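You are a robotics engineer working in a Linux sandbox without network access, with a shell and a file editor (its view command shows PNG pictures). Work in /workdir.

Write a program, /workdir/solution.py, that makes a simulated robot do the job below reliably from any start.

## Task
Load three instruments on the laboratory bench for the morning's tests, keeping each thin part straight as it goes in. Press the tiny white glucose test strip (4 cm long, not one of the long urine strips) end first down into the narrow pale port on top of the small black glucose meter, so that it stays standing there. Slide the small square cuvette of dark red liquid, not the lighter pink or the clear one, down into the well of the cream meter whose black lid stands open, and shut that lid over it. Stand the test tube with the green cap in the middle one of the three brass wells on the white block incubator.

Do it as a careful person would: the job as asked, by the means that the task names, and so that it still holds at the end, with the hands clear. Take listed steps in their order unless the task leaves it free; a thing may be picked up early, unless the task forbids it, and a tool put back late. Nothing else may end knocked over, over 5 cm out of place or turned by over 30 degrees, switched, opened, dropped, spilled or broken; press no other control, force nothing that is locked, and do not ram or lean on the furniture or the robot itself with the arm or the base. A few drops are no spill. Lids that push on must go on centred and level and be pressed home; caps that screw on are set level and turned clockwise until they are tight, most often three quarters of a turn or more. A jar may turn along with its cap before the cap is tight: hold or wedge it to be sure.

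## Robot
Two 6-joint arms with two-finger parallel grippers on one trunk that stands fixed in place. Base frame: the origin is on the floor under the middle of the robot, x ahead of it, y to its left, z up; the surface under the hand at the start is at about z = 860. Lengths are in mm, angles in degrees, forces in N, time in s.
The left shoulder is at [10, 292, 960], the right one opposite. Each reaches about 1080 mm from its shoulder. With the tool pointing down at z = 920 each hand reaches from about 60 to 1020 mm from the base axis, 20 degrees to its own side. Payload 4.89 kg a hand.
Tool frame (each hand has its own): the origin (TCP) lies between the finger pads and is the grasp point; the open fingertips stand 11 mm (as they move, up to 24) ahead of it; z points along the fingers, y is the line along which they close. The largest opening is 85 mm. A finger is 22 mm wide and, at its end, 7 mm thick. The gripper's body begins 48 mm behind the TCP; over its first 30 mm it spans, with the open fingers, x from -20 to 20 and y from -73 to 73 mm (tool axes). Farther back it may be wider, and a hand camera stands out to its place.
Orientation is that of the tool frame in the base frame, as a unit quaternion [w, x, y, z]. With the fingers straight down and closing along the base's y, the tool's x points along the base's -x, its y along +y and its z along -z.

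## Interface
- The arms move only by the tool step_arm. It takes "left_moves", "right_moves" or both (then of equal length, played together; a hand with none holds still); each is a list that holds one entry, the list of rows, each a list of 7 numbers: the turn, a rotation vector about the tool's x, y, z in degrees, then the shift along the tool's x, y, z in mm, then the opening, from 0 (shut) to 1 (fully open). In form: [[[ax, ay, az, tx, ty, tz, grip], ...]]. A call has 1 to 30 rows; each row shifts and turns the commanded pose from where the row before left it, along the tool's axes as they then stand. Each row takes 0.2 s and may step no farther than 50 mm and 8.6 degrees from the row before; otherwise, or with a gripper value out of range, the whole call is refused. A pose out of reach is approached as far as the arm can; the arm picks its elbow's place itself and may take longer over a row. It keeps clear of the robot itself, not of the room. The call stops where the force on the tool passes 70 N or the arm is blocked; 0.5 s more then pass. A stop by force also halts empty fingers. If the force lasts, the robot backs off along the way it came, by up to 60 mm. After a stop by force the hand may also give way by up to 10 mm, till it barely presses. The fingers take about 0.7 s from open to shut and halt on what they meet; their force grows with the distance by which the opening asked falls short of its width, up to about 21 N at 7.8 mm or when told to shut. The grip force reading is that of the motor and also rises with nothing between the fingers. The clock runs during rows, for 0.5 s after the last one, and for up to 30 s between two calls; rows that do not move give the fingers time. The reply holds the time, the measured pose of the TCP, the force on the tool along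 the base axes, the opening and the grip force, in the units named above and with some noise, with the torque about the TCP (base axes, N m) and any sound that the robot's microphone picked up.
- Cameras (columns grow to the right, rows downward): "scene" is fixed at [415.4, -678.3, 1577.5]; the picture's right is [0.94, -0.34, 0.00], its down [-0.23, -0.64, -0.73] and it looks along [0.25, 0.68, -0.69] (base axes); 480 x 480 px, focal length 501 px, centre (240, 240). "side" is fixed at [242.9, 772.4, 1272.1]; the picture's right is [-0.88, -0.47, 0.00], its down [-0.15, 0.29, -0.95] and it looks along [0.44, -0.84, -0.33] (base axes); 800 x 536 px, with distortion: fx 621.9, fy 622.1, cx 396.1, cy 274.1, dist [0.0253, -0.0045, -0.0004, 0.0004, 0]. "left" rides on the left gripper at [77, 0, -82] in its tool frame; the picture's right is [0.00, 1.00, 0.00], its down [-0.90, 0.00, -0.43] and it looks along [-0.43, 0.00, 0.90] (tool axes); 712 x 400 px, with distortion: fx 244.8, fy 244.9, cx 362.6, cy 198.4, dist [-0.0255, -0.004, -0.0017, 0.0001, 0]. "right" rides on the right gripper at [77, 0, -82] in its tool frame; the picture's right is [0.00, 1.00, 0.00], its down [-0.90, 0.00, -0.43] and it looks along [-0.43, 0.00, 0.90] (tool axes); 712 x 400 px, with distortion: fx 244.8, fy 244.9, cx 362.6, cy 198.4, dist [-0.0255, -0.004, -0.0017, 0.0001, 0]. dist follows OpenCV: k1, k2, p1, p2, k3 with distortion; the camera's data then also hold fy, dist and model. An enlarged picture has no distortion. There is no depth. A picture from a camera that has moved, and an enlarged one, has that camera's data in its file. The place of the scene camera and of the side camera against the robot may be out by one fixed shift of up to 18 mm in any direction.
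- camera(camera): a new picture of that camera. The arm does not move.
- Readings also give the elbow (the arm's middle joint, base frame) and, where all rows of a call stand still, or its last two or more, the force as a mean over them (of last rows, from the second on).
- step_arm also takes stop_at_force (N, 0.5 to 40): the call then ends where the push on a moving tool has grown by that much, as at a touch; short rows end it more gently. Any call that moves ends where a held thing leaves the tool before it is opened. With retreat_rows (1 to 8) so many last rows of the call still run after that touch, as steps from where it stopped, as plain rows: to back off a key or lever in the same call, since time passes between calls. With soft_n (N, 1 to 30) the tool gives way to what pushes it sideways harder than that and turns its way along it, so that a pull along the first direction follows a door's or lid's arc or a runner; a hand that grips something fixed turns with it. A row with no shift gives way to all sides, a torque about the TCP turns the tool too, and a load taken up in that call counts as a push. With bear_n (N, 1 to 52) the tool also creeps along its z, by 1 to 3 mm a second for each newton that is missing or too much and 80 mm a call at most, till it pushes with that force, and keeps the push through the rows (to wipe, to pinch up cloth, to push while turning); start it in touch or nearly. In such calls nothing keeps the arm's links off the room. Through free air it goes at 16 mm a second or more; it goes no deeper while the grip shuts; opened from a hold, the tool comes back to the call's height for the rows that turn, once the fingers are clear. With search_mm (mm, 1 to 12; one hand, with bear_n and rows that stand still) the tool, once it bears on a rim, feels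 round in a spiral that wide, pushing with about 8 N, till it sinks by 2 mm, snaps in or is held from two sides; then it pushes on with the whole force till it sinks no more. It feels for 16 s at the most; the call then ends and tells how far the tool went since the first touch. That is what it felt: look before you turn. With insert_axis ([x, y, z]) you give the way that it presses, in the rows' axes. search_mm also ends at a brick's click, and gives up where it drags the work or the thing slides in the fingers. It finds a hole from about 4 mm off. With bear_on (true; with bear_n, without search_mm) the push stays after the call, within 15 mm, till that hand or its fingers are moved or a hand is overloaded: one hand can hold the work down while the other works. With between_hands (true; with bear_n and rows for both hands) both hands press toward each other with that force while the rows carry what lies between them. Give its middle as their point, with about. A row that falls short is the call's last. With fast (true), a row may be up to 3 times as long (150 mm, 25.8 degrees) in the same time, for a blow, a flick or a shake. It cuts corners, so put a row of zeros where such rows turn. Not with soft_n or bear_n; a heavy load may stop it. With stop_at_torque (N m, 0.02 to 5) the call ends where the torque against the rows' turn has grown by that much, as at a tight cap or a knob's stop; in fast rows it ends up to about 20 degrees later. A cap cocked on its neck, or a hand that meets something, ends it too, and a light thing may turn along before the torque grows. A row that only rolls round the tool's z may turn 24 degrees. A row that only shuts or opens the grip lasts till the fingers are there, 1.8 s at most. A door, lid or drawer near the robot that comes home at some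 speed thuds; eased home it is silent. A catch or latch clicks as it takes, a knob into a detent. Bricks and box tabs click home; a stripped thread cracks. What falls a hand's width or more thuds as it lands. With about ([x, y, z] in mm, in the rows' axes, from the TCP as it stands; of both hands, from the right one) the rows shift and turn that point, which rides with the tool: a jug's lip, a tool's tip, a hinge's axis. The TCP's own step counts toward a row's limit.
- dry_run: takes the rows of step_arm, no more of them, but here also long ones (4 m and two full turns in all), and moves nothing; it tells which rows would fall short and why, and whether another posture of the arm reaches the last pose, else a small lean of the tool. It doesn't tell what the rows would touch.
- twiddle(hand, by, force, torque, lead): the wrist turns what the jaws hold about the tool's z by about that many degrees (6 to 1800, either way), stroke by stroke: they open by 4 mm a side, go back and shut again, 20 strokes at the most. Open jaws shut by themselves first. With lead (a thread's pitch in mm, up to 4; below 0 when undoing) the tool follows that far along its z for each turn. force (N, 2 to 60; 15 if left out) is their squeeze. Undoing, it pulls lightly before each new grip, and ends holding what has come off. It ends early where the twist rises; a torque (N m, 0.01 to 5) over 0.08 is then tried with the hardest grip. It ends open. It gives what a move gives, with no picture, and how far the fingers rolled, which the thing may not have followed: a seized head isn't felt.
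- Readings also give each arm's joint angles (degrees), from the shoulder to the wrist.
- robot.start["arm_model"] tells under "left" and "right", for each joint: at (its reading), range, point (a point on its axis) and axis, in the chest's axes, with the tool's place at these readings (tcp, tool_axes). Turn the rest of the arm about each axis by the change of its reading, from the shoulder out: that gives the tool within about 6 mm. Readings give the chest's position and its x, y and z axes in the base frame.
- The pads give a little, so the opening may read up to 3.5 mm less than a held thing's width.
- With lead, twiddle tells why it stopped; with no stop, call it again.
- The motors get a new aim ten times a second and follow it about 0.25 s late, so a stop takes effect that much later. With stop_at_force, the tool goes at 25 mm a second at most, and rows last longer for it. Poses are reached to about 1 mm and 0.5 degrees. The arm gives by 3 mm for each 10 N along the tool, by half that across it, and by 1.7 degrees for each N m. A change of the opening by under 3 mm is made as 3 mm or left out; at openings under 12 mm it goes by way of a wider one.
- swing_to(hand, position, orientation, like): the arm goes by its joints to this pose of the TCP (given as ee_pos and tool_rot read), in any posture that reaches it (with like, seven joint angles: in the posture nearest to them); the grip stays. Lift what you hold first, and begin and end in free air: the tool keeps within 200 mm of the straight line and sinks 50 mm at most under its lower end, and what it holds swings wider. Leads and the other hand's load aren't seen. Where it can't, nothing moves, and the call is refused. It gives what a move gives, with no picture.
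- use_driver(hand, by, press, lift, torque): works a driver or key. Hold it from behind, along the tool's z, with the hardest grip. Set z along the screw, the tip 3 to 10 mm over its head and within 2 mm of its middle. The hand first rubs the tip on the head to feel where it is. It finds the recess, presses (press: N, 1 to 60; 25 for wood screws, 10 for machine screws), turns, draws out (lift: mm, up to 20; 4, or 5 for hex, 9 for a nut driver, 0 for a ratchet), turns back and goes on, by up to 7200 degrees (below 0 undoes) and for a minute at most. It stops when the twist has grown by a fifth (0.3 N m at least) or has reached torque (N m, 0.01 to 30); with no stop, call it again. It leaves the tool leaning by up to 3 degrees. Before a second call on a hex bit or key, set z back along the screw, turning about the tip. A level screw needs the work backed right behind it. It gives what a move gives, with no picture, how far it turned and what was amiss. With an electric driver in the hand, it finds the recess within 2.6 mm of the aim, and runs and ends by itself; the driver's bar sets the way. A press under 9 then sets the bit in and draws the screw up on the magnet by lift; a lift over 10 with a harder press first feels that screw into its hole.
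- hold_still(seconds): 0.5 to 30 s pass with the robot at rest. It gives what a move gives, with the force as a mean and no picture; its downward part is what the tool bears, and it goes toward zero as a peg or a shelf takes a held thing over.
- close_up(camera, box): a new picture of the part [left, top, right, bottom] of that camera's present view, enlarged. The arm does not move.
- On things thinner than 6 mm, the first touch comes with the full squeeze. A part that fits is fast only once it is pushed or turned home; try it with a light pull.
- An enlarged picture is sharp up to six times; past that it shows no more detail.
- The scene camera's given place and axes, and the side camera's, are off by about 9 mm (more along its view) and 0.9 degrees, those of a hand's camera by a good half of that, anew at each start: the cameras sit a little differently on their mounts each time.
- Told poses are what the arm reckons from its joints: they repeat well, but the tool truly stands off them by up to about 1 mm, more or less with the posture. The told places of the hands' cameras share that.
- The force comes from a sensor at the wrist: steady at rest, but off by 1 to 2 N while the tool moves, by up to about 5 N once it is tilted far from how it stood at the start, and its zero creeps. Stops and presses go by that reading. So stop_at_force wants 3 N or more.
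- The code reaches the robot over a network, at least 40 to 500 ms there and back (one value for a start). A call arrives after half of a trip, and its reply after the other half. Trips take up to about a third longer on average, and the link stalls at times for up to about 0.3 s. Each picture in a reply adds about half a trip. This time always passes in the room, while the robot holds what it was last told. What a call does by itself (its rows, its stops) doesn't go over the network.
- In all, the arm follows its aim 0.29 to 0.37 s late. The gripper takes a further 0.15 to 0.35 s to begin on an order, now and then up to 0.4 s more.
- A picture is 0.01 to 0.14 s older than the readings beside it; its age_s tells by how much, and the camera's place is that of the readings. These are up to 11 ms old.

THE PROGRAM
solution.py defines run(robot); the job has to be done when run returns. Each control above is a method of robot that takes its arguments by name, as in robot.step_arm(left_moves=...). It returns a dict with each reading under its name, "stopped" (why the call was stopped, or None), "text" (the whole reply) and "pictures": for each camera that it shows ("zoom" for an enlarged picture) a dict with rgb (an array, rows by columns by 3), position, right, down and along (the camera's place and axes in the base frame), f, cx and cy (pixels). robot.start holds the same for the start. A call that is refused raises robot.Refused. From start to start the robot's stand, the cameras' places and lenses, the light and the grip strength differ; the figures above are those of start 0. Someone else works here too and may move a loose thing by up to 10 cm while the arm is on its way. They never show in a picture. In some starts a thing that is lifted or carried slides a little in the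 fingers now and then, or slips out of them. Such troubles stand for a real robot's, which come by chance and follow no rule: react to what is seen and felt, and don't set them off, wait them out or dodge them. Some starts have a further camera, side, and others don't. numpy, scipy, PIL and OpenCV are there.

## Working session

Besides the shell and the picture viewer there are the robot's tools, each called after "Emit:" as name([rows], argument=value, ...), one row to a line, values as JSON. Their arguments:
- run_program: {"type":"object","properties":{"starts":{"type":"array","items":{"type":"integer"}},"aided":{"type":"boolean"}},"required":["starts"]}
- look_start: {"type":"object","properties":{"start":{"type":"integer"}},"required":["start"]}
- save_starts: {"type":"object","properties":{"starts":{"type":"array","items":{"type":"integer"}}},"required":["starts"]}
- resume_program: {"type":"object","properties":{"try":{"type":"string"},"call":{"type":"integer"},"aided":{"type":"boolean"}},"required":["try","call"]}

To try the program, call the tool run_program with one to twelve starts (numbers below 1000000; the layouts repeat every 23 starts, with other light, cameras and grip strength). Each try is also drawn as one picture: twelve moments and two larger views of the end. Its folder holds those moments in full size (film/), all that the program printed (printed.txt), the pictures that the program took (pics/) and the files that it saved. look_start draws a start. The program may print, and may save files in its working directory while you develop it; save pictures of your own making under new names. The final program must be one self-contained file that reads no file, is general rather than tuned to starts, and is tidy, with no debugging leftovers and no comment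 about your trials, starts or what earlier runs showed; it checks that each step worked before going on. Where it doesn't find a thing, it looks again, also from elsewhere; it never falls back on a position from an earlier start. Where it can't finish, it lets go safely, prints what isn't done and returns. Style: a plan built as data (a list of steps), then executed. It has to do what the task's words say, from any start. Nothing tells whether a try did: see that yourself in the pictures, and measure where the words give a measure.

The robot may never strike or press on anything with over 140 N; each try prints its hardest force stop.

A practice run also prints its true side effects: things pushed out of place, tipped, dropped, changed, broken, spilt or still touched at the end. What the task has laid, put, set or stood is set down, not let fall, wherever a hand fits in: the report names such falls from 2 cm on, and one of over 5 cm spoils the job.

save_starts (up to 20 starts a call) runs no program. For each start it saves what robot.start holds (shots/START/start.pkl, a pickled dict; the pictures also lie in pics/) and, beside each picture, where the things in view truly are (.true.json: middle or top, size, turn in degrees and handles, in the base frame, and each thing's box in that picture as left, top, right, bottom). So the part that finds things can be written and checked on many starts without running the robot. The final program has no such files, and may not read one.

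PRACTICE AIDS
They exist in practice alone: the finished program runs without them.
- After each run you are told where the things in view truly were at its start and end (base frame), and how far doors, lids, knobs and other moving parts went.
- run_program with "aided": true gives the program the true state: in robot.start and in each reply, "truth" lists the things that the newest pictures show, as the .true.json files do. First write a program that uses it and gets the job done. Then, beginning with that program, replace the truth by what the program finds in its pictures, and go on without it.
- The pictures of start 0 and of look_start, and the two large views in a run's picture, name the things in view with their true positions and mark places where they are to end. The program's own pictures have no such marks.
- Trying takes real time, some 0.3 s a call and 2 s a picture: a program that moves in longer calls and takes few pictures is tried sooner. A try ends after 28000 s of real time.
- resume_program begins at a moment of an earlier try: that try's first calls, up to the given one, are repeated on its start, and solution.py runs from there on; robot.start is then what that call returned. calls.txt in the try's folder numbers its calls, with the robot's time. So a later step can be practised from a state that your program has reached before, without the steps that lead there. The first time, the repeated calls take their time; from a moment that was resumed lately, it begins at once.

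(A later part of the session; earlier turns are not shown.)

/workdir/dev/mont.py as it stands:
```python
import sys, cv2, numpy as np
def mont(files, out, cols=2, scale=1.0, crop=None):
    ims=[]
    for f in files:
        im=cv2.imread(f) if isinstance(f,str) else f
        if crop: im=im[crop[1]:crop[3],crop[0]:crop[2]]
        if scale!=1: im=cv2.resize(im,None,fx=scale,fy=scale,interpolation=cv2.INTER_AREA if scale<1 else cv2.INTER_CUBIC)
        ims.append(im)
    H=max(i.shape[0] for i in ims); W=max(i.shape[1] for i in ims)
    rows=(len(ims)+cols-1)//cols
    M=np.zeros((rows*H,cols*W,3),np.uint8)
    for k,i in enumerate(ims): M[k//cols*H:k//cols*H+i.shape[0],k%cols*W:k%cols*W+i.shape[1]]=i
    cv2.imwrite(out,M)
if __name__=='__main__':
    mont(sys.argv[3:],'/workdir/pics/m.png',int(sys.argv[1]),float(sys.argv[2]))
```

Emit:
run_program(starts=[1,2,3,4,5,6,7,8], aided=true)

```text
start 1: the program ran to its end; ended at 169 s after 120 calls; force stops 0; side effects: none; picture: runs/007_start1/film.png
truly, at the start (base frame, mm): glucose strip middle [640.0, -430.0, 884.0], turned -90.0 degrees; glucose meter strip port top [560.0, -470.0, 920.0], turned -90.0 degrees; sample cuvette middle [560.0, -110.0, 888.0], turned -90.0 degrees; haemoglobin meter cuvette well top [855.0, -130.0, 932.0], turned -90.0 degrees; haemoglobin meter lid middle [936.0, -130.0, 977.0], turned to 95.0 degrees (shut 0.0, open 95.0); reagent tube middle [550.0, 400.0, 915.0], turned -90.0 degrees; block incubator middle well top [855.0, 100.0, 948.0], turned -90.0 degrees; blood tube middle [530.0, 150.0, 915.0], turned -90.0 degrees; blood tube middle [570.0, 110.0, 915.0], turned -90.0 degrees; blood tube middle [530.0, 230.0, 915.0], turned -90.0 degrees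; blood tube middle [570.0, 190.0, 915.0], turned -90.0 degrees; sponge middle [550.0, -280.0, 876.0]; sample rack middle [550.0, 170.0, 885.0], turned -90.0 degrees; sealed specimen pot middle [848.0, -291.0, 1357.0], turned -86.0 degrees; sealed specimen pot middle [848.0, -377.0, 1357.0], turned -85.0 degrees; glucose meter middle [545.0, -470.0, 897.0], turned -90.0 degrees
truly, at the end (base frame, mm): glucose strip middle [560.0, -470.0, 940.0], turned -90.0 degrees; glucose meter strip port top [560.0, -470.0, 920.0], turned -90.0 degrees; sample cuvette middle [855.0, -130.0, 955.0], turned -90.0 degrees; haemoglobin meter cuvette well top [855.0, -130.0, 932.0], turned -90.0 degrees; haemoglobin meter lid middle [850.0, -130.0, 966.0], turned to -0.0 degrees (shut 0.0, open 95.0); reagent tube middle [856.0, 100.0, 998.0], turned -105.0 degrees; block incubator middle well top [855.0, 100.0, 948.0], turned -90.0 degrees; blood tube middle [570.0, 190.0, 915.0], turned -90.0 degrees; blood tube middle [530.0, 230.0, 915.0], turned -90.0 degrees; centrifuge timer dial middle [657.0, 294.0, 932.0], turned to 0.0 degrees (shut 0.0, open 120.0); blood tube middle [530.0, 150.0, 915.0], turned -90.0 degrees; blood tube middle [570.0, 110.0, 915.0], turned -90.0 degrees; block incubator power switch middle [717.0, 155.0, 910.0], turned to -0.0 degrees (shut 0.0, open 24.0); sample rack middle [550.0, 170.0, 885.0], turned -90.0 degrees; sponge middle [550.0, -280.0, 876.0]; centrifuge stop key middle [643.0, 349.0, 915.0], slid to -0.0 (shut 0.0, open 2.0)
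truly, parts that move: haemoglobin meter lid turns from 0 (shut) to 95 (open) degrees: 95 at the start, -0 to 95 on the way, -0 at the end; label printer print key slides from 0 (shut) to 2 (open) mm: -0 at the start, -0 to -0 on the way, -0 at the end; label printer power switch turns from 0 (shut) to 24 (open) degrees: -0 at the start, -0 to -0 on the way, -0 at the end; urine strip reader power switch turns from 0 (shut) to 24 (open) degrees: -0 at the start, -0 to -0 on the way, -0 at the end; label printer lid turns from 0 (shut) to 95 (open) degrees: -0 at the start, -0 to -0 on the way, -0 at the end; haemoglobin meter zero key slides from 0 (shut) to 2 (open) mm: -0 at the start, -0 to -0 on the way, -0 at the end; haemoglobin meter read key slides from 0 (shut) to 2 (open) mm: -0 at the start, -0 to -0 on the way, -0 at the end; haemoglobin meter power switch turns from 0 (shut) to 24 (open) degrees: -0 at the start, -0 to -0 on the way, -0 at the end

start 2: the program ran to its end; ended at 196 s after 120 calls; force stops 0; side effects: none; picture: runs/007_start2/film.png
truly, at the start (base frame, mm): glucose strip middle [640.0, -380.0, 884.0], turned -90.0 degrees; glucose meter strip port top [560.0, -420.0, 920.0], turned -90.0 degrees; sample cuvette middle [560.0, -60.0, 888.0], turned -90.0 degrees; haemoglobin meter cuvette well top [855.0, -80.0, 932.0], turned -90.0 degrees; haemoglobin meter lid middle [936.0, -80.0, 977.0], turned to 95.0 degrees (shut 0.0, open 95.0); reagent tube middle [550.0, 450.0, 915.0], turned -90.0 degrees; block incubator middle well top [855.0, 150.0, 948.0], turned -90.0 degrees; sponge middle [550.0, -230.0, 876.0]; control cuvette middle [560.0, -100.0, 888.0], turned -90.0 degrees; strip canister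 middle [840.0, -165.0, 1382.0], turned -88.0 degrees; cuvette stand middle [560.0, -60.0, 870.0], turned -90.0 degrees; strip canister middle [839.0, -96.0, 1382.0], turned -79.0 degrees; haemoglobin meter read key middle [719.0, -125.0, 902.0], slid to -0.0 (shut 0.0, open 2.0); blank cuvette middle [560.0, -20.0, 888.0], turned -90.0 degrees; glucose meter middle [545.0, -420.0, 897.0], turned -90.0 degrees; label printer print key middle [750.0, -350.0, 937.0], slid to -0.0 (shut 0.0, open 2.0)
truly, at the end (base frame, mm): glucose strip middle [560.0, -420.0, 940.0], turned -90.0 degrees; glucose meter strip port top [560.0, -420.0, 920.0], turned -90.0 degrees; sample cuvette middle [855.0, -81.0, 955.0], turned -90.0 degrees; haemoglobin meter cuvette well top [855.0, -81.0, 932.0], turned -90.0 degrees; haemoglobin meter lid middle [850.0, -81.0, 966.0], turned to -0.0 degrees (shut 0.0, open 95.0); reagent tube middle [855.0, 151.0, 998.0], turned -90.0 degrees; block incubator middle well top [855.0, 150.0, 948.0], turned -90.0 degrees; blood tube middle [570.0, 160.0, 915.0], turned -90.0 degrees; blood tube middle [570.0, 240.0, 915.0], turned -90.0 degrees; blood tube middle [530.0, 200.0, 915.0], turned -90.0 degrees; blood tube middle [530.0, 280.0, 915.0], turned -90.0 degrees; block incubator power switch middle [717.0, 205.0, 910.0], turned to -0.0 degrees (shut 0.0, open 24.0); centrifuge timer dial middle [658.0, 344.0, 932.0], turned to 0.0 degrees (shut 0.0, open 120.0); sample rack middle [550.0, 220.0, 885.0], turned -90.0 degrees; block incubator heat dial middle [718.0, 108.0, 919.0], turned to 0.0 degrees (shut 0.0, open 90.0); sponge middle [550.0, -230.0, 876.0]
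truly, parts that move: haemoglobin meter lid turns from 0 (shut) to 95 (open) degrees: 95 at the start, -0 to 95 on the way, -0 at the end; haemoglobin meter read key slides from 0 (shut) to 2 (open) mm: -0 at the start, -0 to -0 on the way, -0 at the end; label printer print key slides from 0 (shut) to 2 (open) mm: -0 at the start, -0 to -0 on the way, -0 at the end; urine strip reader power switch turns from 0 (shut) to 24 (open) degrees: -0 at the start, -0 to -0 on the way, -0 at the end; label printer power switch turns from 0 (shut) to 24 (open) degrees: -0 at the start, -0 to -0 on the way, -0 at the end; urine strip reader start key slides from 0 (shut) to 2 (open) mm: -0 at the start, -0 to -0 on the way, -0 at the end; haemoglobin meter zero key slides from 0 (shut) to 2 (open) mm: -0 at the start, -0 to -0 on the way, -0 at the end; haemoglobin meter power switch turns from 0 (shut) to 24 (open) degrees: -0 at the start, -0 to -0 on the way, -0 at the end

start 3: the program ran to its end; ended at 199 s after 120 calls; force stops 0; side effects: none; picture: runs/007_start3/film.png
truly, at the start (base frame, mm): glucose strip middle [690.0, -380.0, 884.0], turned -90.0 degrees; glucose meter strip port top [610.0, -420.0, 920.0], turned -90.0 degrees; sample cuvette middle [610.0, -60.0, 888.0], turned -90.0 degrees; haemoglobin meter cuvette well top [905.0, -80.0, 932.0], turned -90.0 degrees; haemoglobin meter lid middle [986.0, -80.0, 977.0], turned to 95.0 degrees (shut 0.0, open 95.0); reagent tube middle [600.0, 450.0, 915.0], turned -90.0 degrees; block incubator middle well top [905.0, 150.0, 948.0], turned -90.0 degrees; blood tube middle [580.0, 200.0, 915.0], turned -90.0 degrees; blood tube middle [620.0, 160.0, 915.0], turned -90.0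 degrees; sponge middle [600.0, -230.0, 876.0]; blood tube middle [620.0, 240.0, 915.0], turned -90.0 degrees; blood tube middle [580.0, 280.0, 915.0], turned -90.0 degrees; sample rack middle [600.0, 220.0, 885.0], turned -90.0 degrees; glucose meter middle [595.0, -420.0, 897.0], turned -90.0 degrees; control cuvette middle [610.0, -100.0, 888.0], turned -90.0 degrees; blank cuvette middle [610.0, -20.0, 888.0], turned -90.0 degrees
truly, at the end (base frame, mm): glucose strip middle [610.0, -420.0, 940.0], turned -90.0 degrees; glucose meter strip port top [610.0, -420.0, 920.0], turned -90.0 degrees; sample cuvette middle [905.0, -81.0, 955.0], turned -90.0 degrees; haemoglobin meter cuvette well top [905.0, -80.0, 932.0], turned -90.0 degrees; haemoglobin meter lid middle [900.0, -80.0, 966.0], turned to -0.0 degrees (shut 0.0, open 95.0); reagent tube middle [905.0, 150.0, 998.0], turned -90.0 degrees; block incubator middle well top [905.0, 150.0, 948.0], turned -90.0 degrees; blood tube middle [580.0, 200.0, 915.0], turned -90.0 degrees; blood tube middle [620.0, 240.0, 915.0], turned -90.0 degrees; blood tube middle [620.0, 160.0, 915.0], turned -90.0 degrees; blood tube middle [580.0, 280.0, 915.0], turned -90.0 degrees; sample rack middle [600.0, 220.0, 885.0], turned -90.0 degrees; centrifuge timer dial middle [708.0, 344.0, 932.0], turned to 0.0 degrees (shut 0.0, open 120.0); block incubator power switch middle [767.0, 205.0, 910.0], turned to -0.0 degrees (shut 0.0, open 24.0); block incubator heat dial middle [768.0, 108.0, 919.0], turned to 0.0 degrees (shut 0.0, open 90.0); sponge middle [600.0, -230.0, 876.0]
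truly, parts that move: haemoglobin meter lid turns from 0 (shut) to 95 (open) degrees: 95 at the start, -0 to 95 on the way, -0 at the end; label printer print key slides from 0 (shut) to 2 (open) mm: -0 at the start, -0 to -0 on the way, -0 at the end; label printer power switch turns from 0 (shut) to 24 (open) degrees: -0 at the start, -0 to -0 on the way, -0 at the end; urine strip reader power switch turns from 0 (shut) to 24 (open) degrees: -0 at the start, -0 to -0 on the way, -0 at the end; haemoglobin meter read key slides from 0 (shut) to 2 (open) mm: -0 at the start, -0 to -0 on the way, -0 at the end; haemoglobin meter zero key slides from 0 (shut) to 2 (open) mm: -0 at the start, -0 to -0 on the way, -0 at the end; haemoglobin meter power switch turns from 0 (shut) to 24 (open) degrees: -0 at the start, -0 to -0 on the way, -0 at the end; urine strip reader start key slides from 0 (shut) to 2 (open) mm: -0 at the start, -0 to -0 on the way, -0 at the end

start 4: the program ran to its end; ended at 203 s after 120 calls; force stops 0; side effects: none; picture: runs/007_start4/film.png
truly, at the start (base frame, mm): glucose strip middle [640.0, -430.0, 884.0], turned -90.0 degrees; glucose meter strip port top [560.0, -470.0, 920.0], turned -90.0 degrees; sample cuvette middle [560.0, -110.0, 888.0], turned -90.0 degrees; haemoglobin meter cuvette well top [855.0, -130.0, 932.0], turned -90.0 degrees; haemoglobin meter lid middle [936.0, -130.0, 977.0], turned to 95.0 degrees (shut 0.0, open 95.0); reagent tube middle [550.0, 400.0, 915.0], turned -90.0 degrees; block incubator middle well top [855.0, 100.0, 948.0], turned -90.0 degrees; sponge middle [550.0, -280.0, 876.0]; glucose meter middle [545.0, -470.0, 897.0], turned -90.0 degrees; blood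 tube middle [530.0, 150.0, 915.0], turned -90.0 degrees; control cuvette middle [560.0, -150.0, 888.0], turned -90.0 degrees; blood tube middle [530.0, 230.0, 915.0], turned -90.0 degrees; blood tube middle [570.0, 110.0, 915.0], turned -90.0 degrees; blood tube middle [570.0, 190.0, 915.0], turned -90.0 degrees; dropper cap middle [550.0, -560.0, 911.0], turned -90.0 degrees; label printer print key middle [750.0, -400.0, 937.0], slid to -0.0 (shut 0.0, open 2.0)
truly, at the end (base frame, mm): glucose strip middle [560.0, -470.0, 940.0], turned -90.0 degrees; glucose meter strip port top [560.0, -470.0, 920.0], turned -90.0 degrees; sample cuvette middle [855.0, -130.0, 955.0], turned -90.0 degrees; haemoglobin meter cuvette well top [855.0, -130.0, 932.0], turned -90.0 degrees; haemoglobin meter lid middle [850.0, -130.0, 966.0], turned to -0.0 degrees (shut 0.0, open 95.0); reagent tube middle [854.0, 99.0, 998.0], turned -108.0 degrees; block incubator middle well top [855.0, 100.0, 948.0], turned -90.0 degrees; blood tube middle [570.0, 190.0, 915.0], turned -90.0 degrees; blood tube middle [530.0, 230.0, 915.0], turned -90.0 degrees; centrifuge timer dial middle [657.0, 294.0, 932.0], turned to 0.0 degrees (shut 0.0, open 120.0); blood tube middle [530.0, 150.0, 915.0], turned -90.0 degrees; blood tube middle [570.0, 110.0, 915.0], turned -90.0 degrees; block incubator power switch middle [717.0, 155.0, 910.0], turned to -0.0 degrees (shut 0.0, open 24.0); sample rack middle [550.0, 170.0, 885.0], turned -90.0 degrees; sponge middle [550.0, -280.0, 876.0]; centrifuge stop key middle [643.0, 349.0, 915.0], slid to -0.0 (shut 0.0, open 2.0)
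truly, parts that move: haemoglobin meter lid turns from 0 (shut) to 95 (open) degrees: 95 at the start, -0 to 95 on the way, -0 at the end; label printer print key slides from 0 (shut) to 2 (open) mm: -0 at the start, -0 to -0 on the way, -0 at the end; label printer power switch turns from 0 (shut) to 24 (open) degrees: -0 at the start, -0 to -0 on the way, -0 at the end; urine strip reader power switch turns from 0 (shut) to 24 (open) degrees: -0 at the start, -0 to -0 on the way, -0 at the end; label printer lid turns from 0 (shut) to 95 (open) degrees: -0 at the start, -0 to -0 on the way, -0 at the end; haemoglobin meter zero key slides from 0 (shut) to 2 (open) mm: -0 at the start, -0 to -0 on the way, -0 at the end; haemoglobin meter read key slides from 0 (shut) to 2 (open) mm: -0 at the start, -0 to -0 on the way, -0 at the end; haemoglobin meter power switch turns from 0 (shut) to 24 (open) degrees: -0 at the start, -0 to -0 on the way, -0 at the end

start 5: the program ran to its end; ended at 183 s after 120 calls; force stops 0; side effects: none; picture: runs/007_start5/film.png
truly, at the start (base frame, mm): glucose strip middle [640.0, -380.0, 884.0], turned -90.0 degrees; glucose meter strip port top [560.0, -420.0, 920.0], turned -90.0 degrees; sample cuvette middle [560.0, -60.0, 888.0], turned -90.0 degrees; haemoglobin meter cuvette well top [855.0, -80.0, 932.0], turned -90.0 degrees; haemoglobin meter lid middle [936.0, -80.0, 977.0], turned to 95.0 degrees (shut 0.0, open 95.0); reagent tube middle [550.0, 450.0, 915.0], turned -90.0 degrees; block incubator middle well top [855.0, 150.0, 948.0], turned -90.0 degrees; sponge middle [550.0, -230.0, 876.0]; blood tube middle [530.0, 200.0, 915.0], turned -90.0 degrees; blood tube middle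 [570.0, 160.0, 915.0], turned -90.0 degrees; glucose meter middle [545.0, -420.0, 897.0], turned -90.0 degrees; label printer print key middle [750.0, -350.0, 937.0], slid to -0.0 (shut 0.0, open 2.0); blood tube middle [570.0, 240.0, 915.0], turned -90.0 degrees; control cuvette middle [560.0, -100.0, 888.0], turned -90.0 degrees; label printer power switch middle [718.0, -366.0, 902.0], turned to -0.0 degrees (shut 0.0, open 24.0); blood tube middle [530.0, 280.0, 915.0], turned -90.0 degrees
truly, at the end (base frame, mm): glucose strip middle [640.0, -380.0, 884.0], turned -90.0 degrees; glucose meter strip port top [560.0, -420.0, 920.0], turned -90.0 degrees; sample cuvette middle [855.0, -80.0, 955.0], turned -90.0 degrees; haemoglobin meter cuvette well top [855.0, -80.0, 932.0], turned -90.0 degrees; haemoglobin meter lid middle [850.0, -80.0, 966.0], turned to -0.0 degrees (shut 0.0, open 95.0); reagent tube middle [855.0, 150.0, 998.0], turned -71.0 degrees; block incubator middle well top [855.0, 150.0, 948.0], turned -90.0 degrees; blood tube middle [570.0, 240.0, 915.0], turned -90.0 degrees; blood tube middle [570.0, 160.0, 915.0], turned -90.0 degrees; blood tube middle [530.0, 200.0, 915.0], turned -90.0 degrees; blood tube middle [530.0, 280.0, 915.0], turned -90.0 degrees; centrifuge timer dial middle [658.0, 344.0, 932.0], turned to 0.0 degrees (shut 0.0, open 120.0); block incubator power switch middle [717.0, 205.0, 910.0], turned to -0.0 degrees (shut 0.0, open 24.0); sample rack middle [550.0, 220.0, 885.0], turned -90.0 degrees; block incubator heat dial middle [718.0, 108.0, 919.0], turned to 0.0 degrees (shut 0.0, open 90.0); sponge middle [550.0, -230.0, 876.0]
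truly, parts that move: haemoglobin meter lid turns from 0 (shut) to 95 (open) degrees: 95 at the start, -0 to 95 on the way, -0 at the end; label printer print key slides from 0 (shut) to 2 (open) mm: -0 at the start, -0 to -0 on the way, -0 at the end; label printer power switch turns from 0 (shut) to 24 (open) degrees: -0 at the start, -0 to -0 on the way, -0 at the end; urine strip reader power switch turns from 0 (shut) to 24 (open) degrees: -0 at the start, -0 to -0 on the way, -0 at the end; urine strip reader start key slides from 0 (shut) to 2 (open) mm: -0 at the start, -0 to -0 on the way, -0 at the end; haemoglobin meter read key slides from 0 (shut) to 2 (open) mm: -0 at the start, -0 to -0 on the way, -0 at the end; haemoglobin meter zero key slides from 0 (shut) to 2 (open) mm: -0 at the start, -0 to -0 on the way, -0 at the end; haemoglobin meter power switch turns from 0 (shut) to 24 (open) degrees: -0 at the start, -0 to -0 on the way, -0 at the end

start 6: the program ran to its end; ended at 192 s after 120 calls; force stops 0; side effects: none; picture: runs/007_start6/film.png
truly, at the start (base frame, mm): glucose strip middle [690.0, -380.0, 884.0], turned -90.0 degrees; glucose meter strip port top [610.0, -420.0, 920.0], turned -90.0 degrees; sample cuvette middle [610.0, -60.0, 888.0], turned -90.0 degrees; haemoglobin meter cuvette well top [905.0, -80.0, 932.0], turned -90.0 degrees; haemoglobin meter lid middle [986.0, -80.0, 977.0], turned to 95.0 degrees (shut 0.0, open 95.0); reagent tube middle [600.0, 450.0, 915.0], turned -90.0 degrees; block incubator middle well top [905.0, 150.0, 948.0], turned -90.0 degrees; blood tube middle [580.0, 200.0, 915.0], turned -90.0 degrees; blood tube middle [620.0, 160.0, 915.0], turned -90.0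 degrees; blood tube middle [580.0, 280.0, 915.0], turned -90.0 degrees; blood tube middle [620.0, 240.0, 915.0], turned -90.0 degrees; sample rack middle [600.0, 220.0, 885.0], turned -90.0 degrees; blank cuvette middle [610.0, -20.0, 888.0], turned -90.0 degrees; cuvette stand middle [610.0, -60.0, 870.0], turned -90.0 degrees; sponge middle [600.0, -230.0, 876.0]; centrifuge timer dial middle [708.0, 344.0, 932.0], turned to 0.0 degrees (shut 0.0, open 120.0)
truly, at the end (base frame, mm): glucose strip middle [609.0, -420.0, 940.0], turned -90.0 degrees; glucose meter strip port top [610.0, -420.0, 920.0], turned -90.0 degrees; sample cuvette middle [905.0, -81.0, 955.0], turned -90.0 degrees; haemoglobin meter cuvette well top [905.0, -80.0, 932.0], turned -90.0 degrees; haemoglobin meter lid middle [900.0, -80.0, 966.0], turned to -0.0 degrees (shut 0.0, open 95.0); reagent tube middle [905.0, 150.0, 998.0], turned -90.0 degrees; block incubator middle well top [905.0, 150.0, 948.0], turned -90.0 degrees; blood tube middle [580.0, 200.0, 915.0], turned -90.0 degrees; blood tube middle [620.0, 160.0, 915.0], turned -90.0 degrees; blood tube middle [620.0, 240.0, 915.0], turned -90.0 degrees; blood tube middle [580.0, 280.0, 915.0], turned -90.0 degrees; sample rack middle [600.0, 220.0, 885.0], turned -90.0 degrees; centrifuge timer dial middle [708.0, 344.0, 932.0], turned to 0.0 degrees (shut 0.0, open 120.0); block incubator power switch middle [767.0, 205.0, 910.0], turned to -0.0 degrees (shut 0.0, open 24.0); block incubator heat dial middle [768.0, 108.0, 919.0], turned to 0.0 degrees (shut 0.0, open 90.0); sponge middle [600.0, -230.0, 876.0]
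truly, parts that move: haemoglobin meter lid turns from 0 (shut) to 95 (open) degrees: 95 at the start, -0 to 95 on the way, -0 at the end; centrifuge timer dial turns from 0 (shut) to 120 (open) degrees: 0 at the start, 0 to 0 on the way, 0 at the end; label printer print key slides from 0 (shut) to 2 (open) mm: -0 at the start, -0 to -0 on the way, -0 at the end; label printer power switch turns from 0 (shut) to 24 (open) degrees: -0 at the start, -0 to -0 on the way, -0 at the end; urine strip reader power switch turns from 0 (shut) to 24 (open) degrees: -0 at the start, -0 to -0 on the way, -0 at the end; haemoglobin meter read key slides from 0 (shut) to 2 (open) mm: -0 at the start, -0 to -0 on the way, -0 at the end; haemoglobin meter zero key slides from 0 (shut) to 2 (open) mm: -0 at the start, -0 to -0 on the way, -0 at the end; haemoglobin meter power switch turns from 0 (shut) to 24 (open) degrees: -0 at the start, -0 to -0 on the way, -0 at the end

start 7: the program ran to its end; ended at 158 s after 120 calls; force stops 0; side effects: none; picture: runs/007_start7/film.png
truly, at the start (base frame, mm): glucose strip middle [640.0, -430.0, 884.0], turned -90.0 degrees; glucose meter strip port top [560.0, -470.0, 920.0], turned -90.0 degrees; sample cuvette middle [560.0, -110.0, 888.0], turned -90.0 degrees; haemoglobin meter cuvette well top [855.0, -130.0, 932.0], turned -90.0 degrees; haemoglobin meter lid middle [936.0, -130.0, 977.0], turned to 95.0 degrees (shut 0.0, open 95.0); reagent tube middle [550.0, 400.0, 915.0], turned -90.0 degrees; block incubator middle well top [855.0, 100.0, 948.0], turned -90.0 degrees; sponge middle [550.0, -280.0, 876.0]; blood tube middle [530.0, 150.0, 915.0], turned -90.0 degrees; control cuvette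 middle [560.0, -150.0, 888.0], turned -90.0 degrees; blood tube middle [530.0, 230.0, 915.0], turned -90.0 degrees; blood tube middle [570.0, 190.0, 915.0], turned -90.0 degrees; blood tube middle [570.0, 110.0, 915.0], turned -90.0 degrees; cuvette stand middle [560.0, -110.0, 870.0], turned -90.0 degrees; blank cuvette middle [560.0, -70.0, 888.0], turned -90.0 degrees; sample rack middle [550.0, 170.0, 885.0], turned -90.0 degrees
truly, at the end (base frame, mm): glucose strip middle [560.0, -470.0, 940.0], turned -90.0 degrees; glucose meter strip port top [560.0, -470.0, 920.0], turned -90.0 degrees; sample cuvette middle [855.0, -130.0, 955.0], turned -90.0 degrees; haemoglobin meter cuvette well top [855.0, -130.0, 932.0], turned -90.0 degrees; haemoglobin meter lid middle [850.0, -130.0, 966.0], turned to -0.0 degrees (shut 0.0, open 95.0); reagent tube middle [855.0, 100.0, 998.0], turned -90.0 degrees; block incubator middle well top [855.0, 100.0, 948.0], turned -90.0 degrees; blood tube middle [570.0, 190.0, 915.0], turned -90.0 degrees; blood tube middle [530.0, 230.0, 915.0], turned -90.0 degrees; centrifuge timer dial middle [658.0, 294.0, 932.0], turned to 0.0 degrees (shut 0.0, open 120.0); blood tube middle [530.0, 150.0, 915.0], turned -90.0 degrees; blood tube middle [570.0, 110.0, 915.0], turned -90.0 degrees; block incubator power switch middle [717.0, 155.0, 910.0], turned to -0.0 degrees (shut 0.0, open 24.0); sample rack middle [550.0, 170.0, 885.0], turned -90.0 degrees; sponge middle [550.0, -280.0, 876.0]; centrifuge stop key middle [643.0, 349.0, 915.0], slid to -0.0 (shut 0.0, open 2.0)
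truly, parts that move: haemoglobin meter lid turns from 0 (shut) to 95 (open) degrees: 95 at the start, -0 to 95 on the way, -0 at the end; label printer print key slides from 0 (shut) to 2 (open) mm: -0 at the start, -0 to -0 on the way, -0 at the end; label printer power switch turns from 0 (shut) to 24 (open) degrees: -0 at the start, -0 to -0 on the way, -0 at the end; urine strip reader power switch turns from 0 (shut) to 24 (open) degrees: -0 at the start, -0 to -0 on the way, -0 at the end; label printer lid turns from 0 (shut) to 95 (open) degrees: -0 at the start, -0 to -0 on the way, -0 at the end; haemoglobin meter zero key slides from 0 (shut) to 2 (open) mm: -0 at the start, -0 to -0 on the way, -0 at the end; haemoglobin meter read key slides from 0 (shut) to 2 (open) mm: -0 at the start, -0 to -0 on the way, -0 at the end; haemoglobin meter power switch turns from 0 (shut) to 24 (open) degrees: -0 at the start, -0 to -0 on the way, -0 at the end

start 8: the program ran to its end; ended at 166 s after 120 calls; force stops 0; side effects: none; picture: runs/007_start8/film.png
truly, at the start (base frame, mm): glucose strip middle [640.0, -380.0, 884.0], turned -90.0 degrees; glucose meter strip port top [560.0, -420.0, 920.0], turned -90.0 degrees; sample cuvette middle [560.0, -60.0, 888.0], turned -90.0 degrees; haemoglobin meter cuvette well top [855.0, -80.0, 932.0], turned -90.0 degrees; haemoglobin meter lid middle [936.0, -80.0, 977.0], turned to 95.0 degrees (shut 0.0, open 95.0); reagent tube middle [550.0, 450.0, 915.0], turned -90.0 degrees; block incubator middle well top [855.0, 150.0, 948.0], turned -90.0 degrees; blood tube middle [570.0, 160.0, 915.0], turned -90.0 degrees; blood tube middle [530.0, 200.0, 915.0], turned -90.0 degrees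; blood tube middle [570.0, 240.0, 915.0], turned -90.0 degrees; blood tube middle [530.0, 280.0, 915.0], turned -90.0 degrees; sample rack middle [550.0, 220.0, 885.0], turned -90.0 degrees; block incubator heat dial middle [718.0, 108.0, 919.0], turned to 0.0 degrees (shut 0.0, open 90.0); block incubator power switch middle [717.0, 205.0, 910.0], turned to -0.0 degrees (shut 0.0, open 24.0); sponge middle [550.0, -230.0, 876.0]; centrifuge timer dial middle [658.0, 344.0, 932.0], turned to 0.0 degrees (shut 0.0, open 120.0)
truly, at the end (base frame, mm): glucose strip middle [560.0, -420.0, 940.0], turned -90.0 degrees; glucose meter strip port top [560.0, -420.0, 920.0], turned -90.0 degrees; sample cuvette middle [855.0, -80.0, 955.0], turned -90.0 degrees; haemoglobin meter cuvette well top [855.0, -80.0, 932.0], turned -90.0 degrees; haemoglobin meter lid middle [850.0, -80.0, 966.0], turned to -0.0 degrees (shut 0.0, open 95.0); reagent tube middle [855.0, 150.0, 998.0], turned -90.0 degrees; block incubator middle well top [855.0, 150.0, 948.0], turned -90.0 degrees; blood tube middle [570.0, 160.0, 915.0], turned -90.0 degrees; blood tube middle [570.0, 240.0, 915.0], turned -90.0 degrees; blood tube middle [530.0, 200.0, 915.0], turned -90.0 degrees; blood tube middle [530.0, 280.0, 915.0], turned -90.0 degrees; block incubator power switch middle [717.0, 205.0, 910.0], turned to -0.0 degrees (shut 0.0, open 24.0); centrifuge timer dial middle [658.0, 344.0, 932.0], turned to 0.0 degrees (shut 0.0, open 120.0); sample rack middle [550.0, 220.0, 885.0], turned -90.0 degrees; block incubator heat dial middle [718.0, 108.0, 919.0], turned to 0.0 degrees (shut 0.0, open 90.0); sponge middle [550.0, -230.0, 876.0]
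truly, parts that move: haemoglobin meter lid turns from 0 (shut) to 95 (open) degrees: 95 at the start, -0 to 95 on the way, -0 at the end; block incubator heat dial turns from 0 (shut) to 90 (open) degrees: 0 at the start, 0 to 0 on the way, 0 at the end; block incubator power switch turns from 0 (shut) to 24 (open) degrees: -0 at the start, -0 to -0 on the way, -0 at the end; centrifuge timer dial turns from 0 (shut) to 120 (open) degrees: 0 at the start, 0 to 0 on the way, 0 at the end; label printer print key slides from 0 (shut) to 2 (open) mm: -0 at the start, -0 to -0 on the way, -0 at the end; urine strip reader power switch turns from 0 (shut) to 24 (open) degrees: -0 at the start, -0 to -0 on the way, -0 at the end; label printer power switch turns from 0 (shut) to 24 (open) degrees: -0 at the start, -0 to -0 on the way, -0 at the end; haemoglobin meter read key slides from 0 (shut) to 2 (open) mm: -0 at the start, -0 to -0 on the way, -0 at the end
```

```bash
cd /workdir; cat > dev/trace.py <<'E'
import pickle, sys, numpy as np
from scipy.spatial.transform import Rotation as Rot
N={'strip':'glucose strip','cuv':'sample cuvette','tube':'reagent tube'}
for d in sys.argv[1:]:
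    tr=pickle.load(open(d+'/trace.pkl','rb')); print('==',d)
    seen={}; line={}
    for tag,h,r in tr:
        for t in r['truth']:
            c=np.array(t.get('centre',t.get('top')))
            if t['name'] in ('blood tube',) or 'lid' in t['name'] or 'bottle' in t['name'] or 'canister' in t['name'] or 'pot' in t['name']: continue
            held=any(tag.startswith(k) and t['name']==n and ('held' in tag or 'free' in tag) for k,n in N.items())
            if t['name'] in seen and np.abs(c-seen[t['name']]).max()>2 and not held and 'urine' not in t['name']: print('  MOVED',tag,r['clock'],t['name'],seen[t['name']],c)
            seen[t['name']]=c
        if 'held' in tag:
            t=[t for t in r['truth'] if t['name']==N[tag[:-5]]][0]
            line.setdefault(tag,[]).append('%s/%d/%.1f%s'%(','.join('%.0f'%v for v in np.array(t['centre'])-r[h+'_ee_pos']),t['tilt'],r[h+'_opening'],'*' if r['stopped'] else ''))
        if r['stopped'] and 'changed by' not in r['stopped']: print('  STOP',tag,r['stopped'])
        if 'sound' in r['text'] or 'hear' in r['text']: print('  SOUND',tag,[l for l in r['text'].split('\n') if 'sound' in l or 'hear' in l])
    for k,v in line.items(): print('  ',k,' '.join(v))
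    print('   lidF',[round(np.hypot(r['right_ft_force'][0],r['right_ft_force'][2])) for tag,h,r in tr if tag=='lid'])
E
python3 dev/trace.py runs/007_start?
```

```text
== runs/007_start1
  SOUND lid ['heard: thud']
   strip_held 0,-0,-28/0/1.7 0,-1,-27/0/1.7 0,-0,-28/0/1.7 -0,-0,-27/0/1.7 -0,-0,-28/0/1.7*
   cuv_held 6,-0,-27/1/12.8 5,0,-27/1/12.8 6,0,-28/1/12.8 6,0,-28/1/12.8 6,0,-28/1/12.8*
   tube_held 6,0,-46/0/15.7 7,0,-46/0/15.7 7,0,-46/0/15.7 6,-0,-46/1/15.1 7,-0,-45/1/15.1 6,0,-46/1/15.1*
   lidF [1, 2, 1, 2, 1, 4, 3, 3, 3, 3, 2, 2, 3, 2, 13, 2, 2, 0]
== runs/007_start2
   strip_held -0,-1,-28/0/1.6 0,-1,-28/0/1.6 -0,-1,-28/0/1.6 0,-1,-28/0/1.6 0,-1,-28/0/1.6*
   cuv_held 5,0,-25/0/12.8 5,-0,-26/0/12.8 6,0,-26/0/12.8 5,-0,-25/0/12.8 5,-0,-25/0/12.8
   tube_held 6,0,-46/1/16.0 6,0,-47/0/15.6 7,0,-46/0/15.6 6,0,-46/0/15.6 6,0,-46/0/15.6 7,0,-46/0/15.6*
   lidF [1, 1, 1, 1, 2, 2, 2, 2, 1, 2, 2, 2, 2, 3, 6, 0, 1, 0]
== runs/007_start3
  SOUND lid ['heard: thud']
   strip_held 0,0,-28/0/1.7 0,-0,-27/0/1.7 0,-1,-27/0/1.7 -0,-0,-28/0/1.7 0,-0,-27/0/1.7*
   cuv_held 6,1,-27/0/12.7 5,0,-27/0/12.7 6,-0,-27/0/12.7 5,-0,-28/0/12.7 5,-0,-27/0/12.7*
   tube_held 7,-1,-46/1/15.6 7,-0,-46/1/15.6 7,-1,-46/0/15.6 7,0,-46/0/15.6 7,0,-45/0/15.6 8,0,-46/0/15.6*
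   lidF [1, 4, 2, 2, 1, 4, 5, 5, 3, 4, 4, 4, 3, 5, 13, 3, 2, 2]
== runs/007_start4
   strip_held -0,-0,-28/0/1.8 0,-0,-28/0/1.8 0,-0,-28/0/1.8 0,-1,-28/0/1.8 0,-1,-28/0/1.8*
   cuv_held 6,-0,-25/0/12.9 6,-0,-25/0/12.9 6,-0,-26/0/12.9 6,0,-25/0/12.9 6,0,-26/0/12.9*
   tube_held 6,-0,-46/0/15.7 6,-0,-46/0/15.7 6,-0,-46/0/15.7 6,-1,-45/1/14.7 6,-1,-47/1/15.0 6,-0,-47/1/15.0*
   lidF [2, 2, 3, 3, 3, 2, 2, 3, 2, 0, 1, 1, 1, 2, 8, 2, 3, 1]
== runs/007_start5
  STOP strip_held stopped in row 5 (right hand): the held thing left the tool; the commanded pose is now the measured one
  SOUND lid ['heard: thud']
   strip_held 1,-1,-57/0/0.0* -0,0,-117/0/0.0 80,41,-117/0/0.0 160,80,-100/0/0.0 160,80,-81/0/0.0
   cuv_held 6,0,-27/0/12.9 5,-0,-27/0/12.9 6,0,-27/0/12.9 6,0,-26/0/12.9 6,0,-26/0/12.9
   tube_held 7,0,-46/0/15.5 6,0,-46/0/15.5 6,1,-45/1/15.2 6,0,-45/1/15.2 6,0,-46/1/15.2 6,0,-46/1/15.2*
   lidF [1, 1, 2, 2, 2, 2, 3, 2, 1, 2, 2, 2, 2, 2, 7, 2, 2, 0]
== runs/007_start6
   strip_held -0,-1,-27/0/1.7 -1,-1,-28/0/1.7 -1,-0,-28/0/1.7 -1,-1,-28/0/1.7 -1,-1,-27/0/1.7*
   cuv_held 6,-0,-26/0/12.7 6,-0,-27/0/12.7 6,-0,-27/0/12.7 5,-0,-27/0/12.7 6,0,-26/0/12.7
   tube_held 6,0,-46/0/16.1 6,-0,-46/0/15.6 7,1,-46/0/15.6 6,-0,-46/0/15.6 7,0,-47/0/15.6 6,0,-46/0/15.6*
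   lidF [3, 4, 3, 4, 4, 4, 2, 3, 2, 2, 2, 1, 2, 3, 3, 4, 4, 1]
== runs/007_start7
  SOUND lid ['heard: thud']
   strip_held 0,-0,-28/0/1.6 0,-0,-28/0/1.6 -0,-0,-28/0/1.6 -0,0,-28/0/1.6 0,-0,-28/0/1.6*
   cuv_held 6,0,-26/0/12.9 6,0,-27/0/12.9 6,-1,-27/0/12.9 6,-1,-26/0/12.9 6,0,-27/0/12.9*
   tube_held 7,-0,-46/0/15.6 7,-0,-45/0/15.6 7,-0,-46/0/15.6 7,-1,-45/0/15.6 7,-0,-46/0/15.6 6,-1,-46/0/15.6*
   lidF [0, 1, 1, 2, 1, 2, 3, 3, 2, 2, 3, 3, 3, 3, 12, 2, 1, 0]
== runs/007_start8
   strip_held -1,-0,-27/0/1.5 0,-0,-27/0/1.5 -0,-0,-28/0/1.5 0,0,-28/0/1.5 -0,-0,-28/0/1.5*
   cuv_held 6,-0,-25/0/12.7 5,-0,-26/0/12.7 6,-1,-26/0/12.7 6,0,-27/0/12.7 6,0,-26/0/12.7*
   tube_held 6,-0,-46/0/15.6 7,0,-46/0/15.6 7,0,-46/0/15.6 7,0,-46/0/15.6 7,0,-46/0/15.6 6,0,-46/0/15.6*
   lidF [1, 1, 1, 2, 2, 2, 2, 3, 1, 2, 2, 2, 2, 3, 13, 2, 1, 0]
```

```bash
cd /workdir; cat > dev/show.py <<'E'
import pickle, sys, cv2
sys.path.insert(0,'/workdir/dev')
from mont import mont
# show.py cols scale run:name ...
ims=[]; cache={}
for a in sys.argv[3:]:
    run,names=a.split(':')
    if run not in cache: cache[run]=pickle.load(open(f'/workdir/runs/{run}/log.pkl','rb'))
    for n in names.split(','):
        for e in cache[run]:
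            if e['name']==n:
                im=e['pic']['rgb'][...,::-1].copy(); cv2.putText(im,run+' '+n,(5,18),0,.6,(0,0,255),2); ims.append(im)
mont(ims,'/workdir/pics/m.png',int(sys.argv[1]),float(sys.argv[2]))
E
python3 - <<'E'
import pickle
for s in (5,6):
  tr=pickle.load(open(f'runs/007_start{s}/trace.pkl','rb'))
  for tag,h,r in [t for t in tr if t[0].startswith('strip')][2:7]:
    t=[t for t in r['truth'] if t['name']=='glucose strip'][0]
    print(tag,r['clock'],r['right_ee_pos'],r['right_ft_force'],r['right_opening'],r['right_grasp_force'],t['centre'],t['tilt'],r['stopped'])
E
python3 dev/show.py 3 0.67 007_start5:s2,s3,s4 007_start1:s1,s3,s6 007_start2:s1,s3,s6 007_start3:s1,s3,s6 007_start4:s1,s3,s6
```

```text
strip_go 32.5 [639.5, -380.0, 940.9] [-0.2, -0.4, 0.6] 30.4 0.1 [640.0, -380.0, 884.0] 0 None
strip_go 35.4 [639.2, -379.7, 911.3] [-0.1, -0.1, 0.5] 30.4 0.1 [640.0, -380.0, 884.0] 0 None
strip_go 37.8 [639.2, -379.7, 911.4] [0.3, 0.1, 0.7] 1.7 34.1 [640.0, -380.0, 884.0] 0 None
strip_held 39.8 [639.3, -379.4, 941.4] [0.1, -0.3, -0.2] 0.0 29.5 [640.0, -380.0, 884.0] 0 stopped in row 5 (right hand): the held thing left the tool; the commanded pose is now the measured one
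strip_held 41.7 [640.2, -380.5, 1001.2] [-0.2, -0.2, -0.2] 0.0 29.1 [640.0, -380.0, 884.0] 0 None
strip_go 34.7 [689.9, -379.5, 941.4] [0.0, 0.0, 0.2] 30.0 0.1 [690.0, -380.0, 884.0] 0 None
strip_go 37.8 [689.7, -379.3, 911.4] [0.0, 0.0, 0.0] 30.0 0.1 [690.0, -380.0, 884.0] 0 None
strip_go 40.5 [689.6, -379.3, 911.5] [0.3, -0.2, 0.3] 1.7 26.8 [689.0, -380.0, 884.0] 0 None
strip_held 43.1 [689.5, -379.3, 941.3] [0.3, -0.3, -0.5] 1.7 26.9 [689.0, -380.0, 914.0] 0 None
strip_held 45.1 [689.7, -379.2, 1001.6] [0.1, -0.2, -0.6] 1.7 26.9 [689.0, -380.0, 974.0] 0 None
```

View /workdir/pics/m.png

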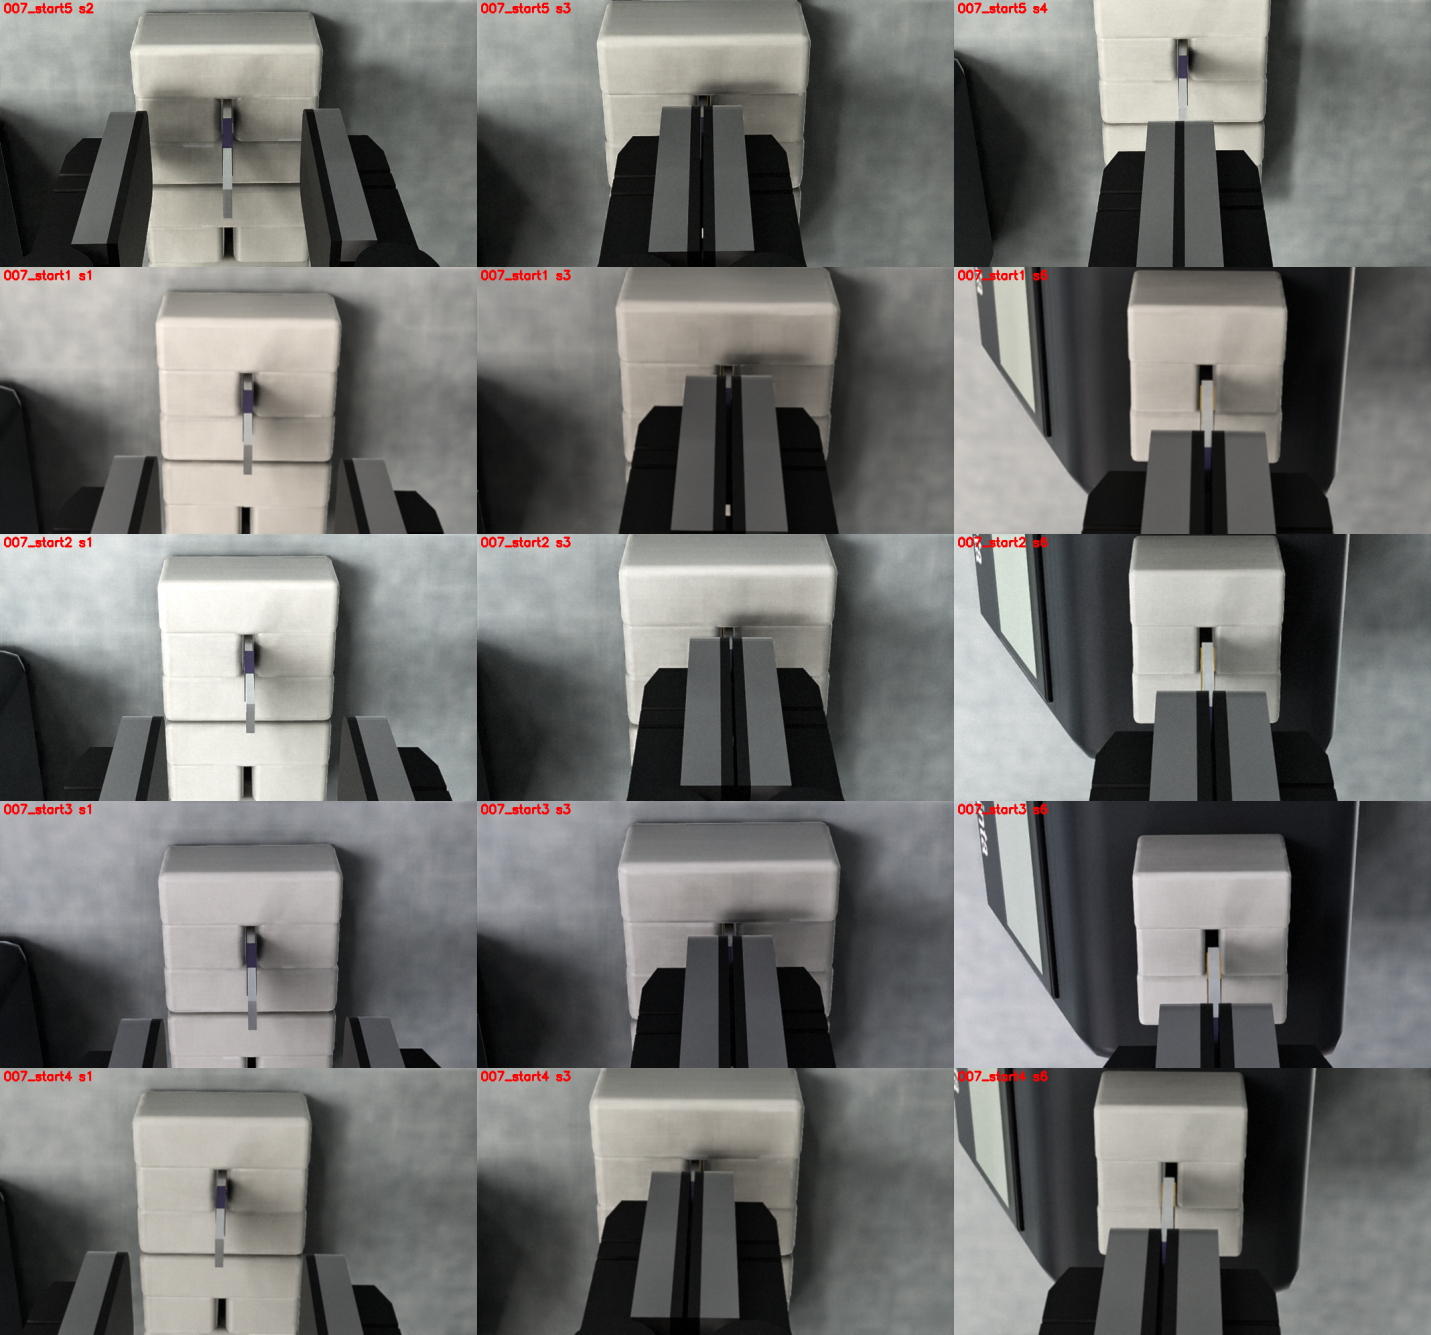

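```bash
cd /workdir
python3 dev/show.py 3 0.67 007_start1:cal0,cal1,cal2,cal3,cal4,cal5,ov_r0,ov_r1,ov_l0,ov_l1,w0,w1,t9,lcal0,l0
```

```text
(no output)
```

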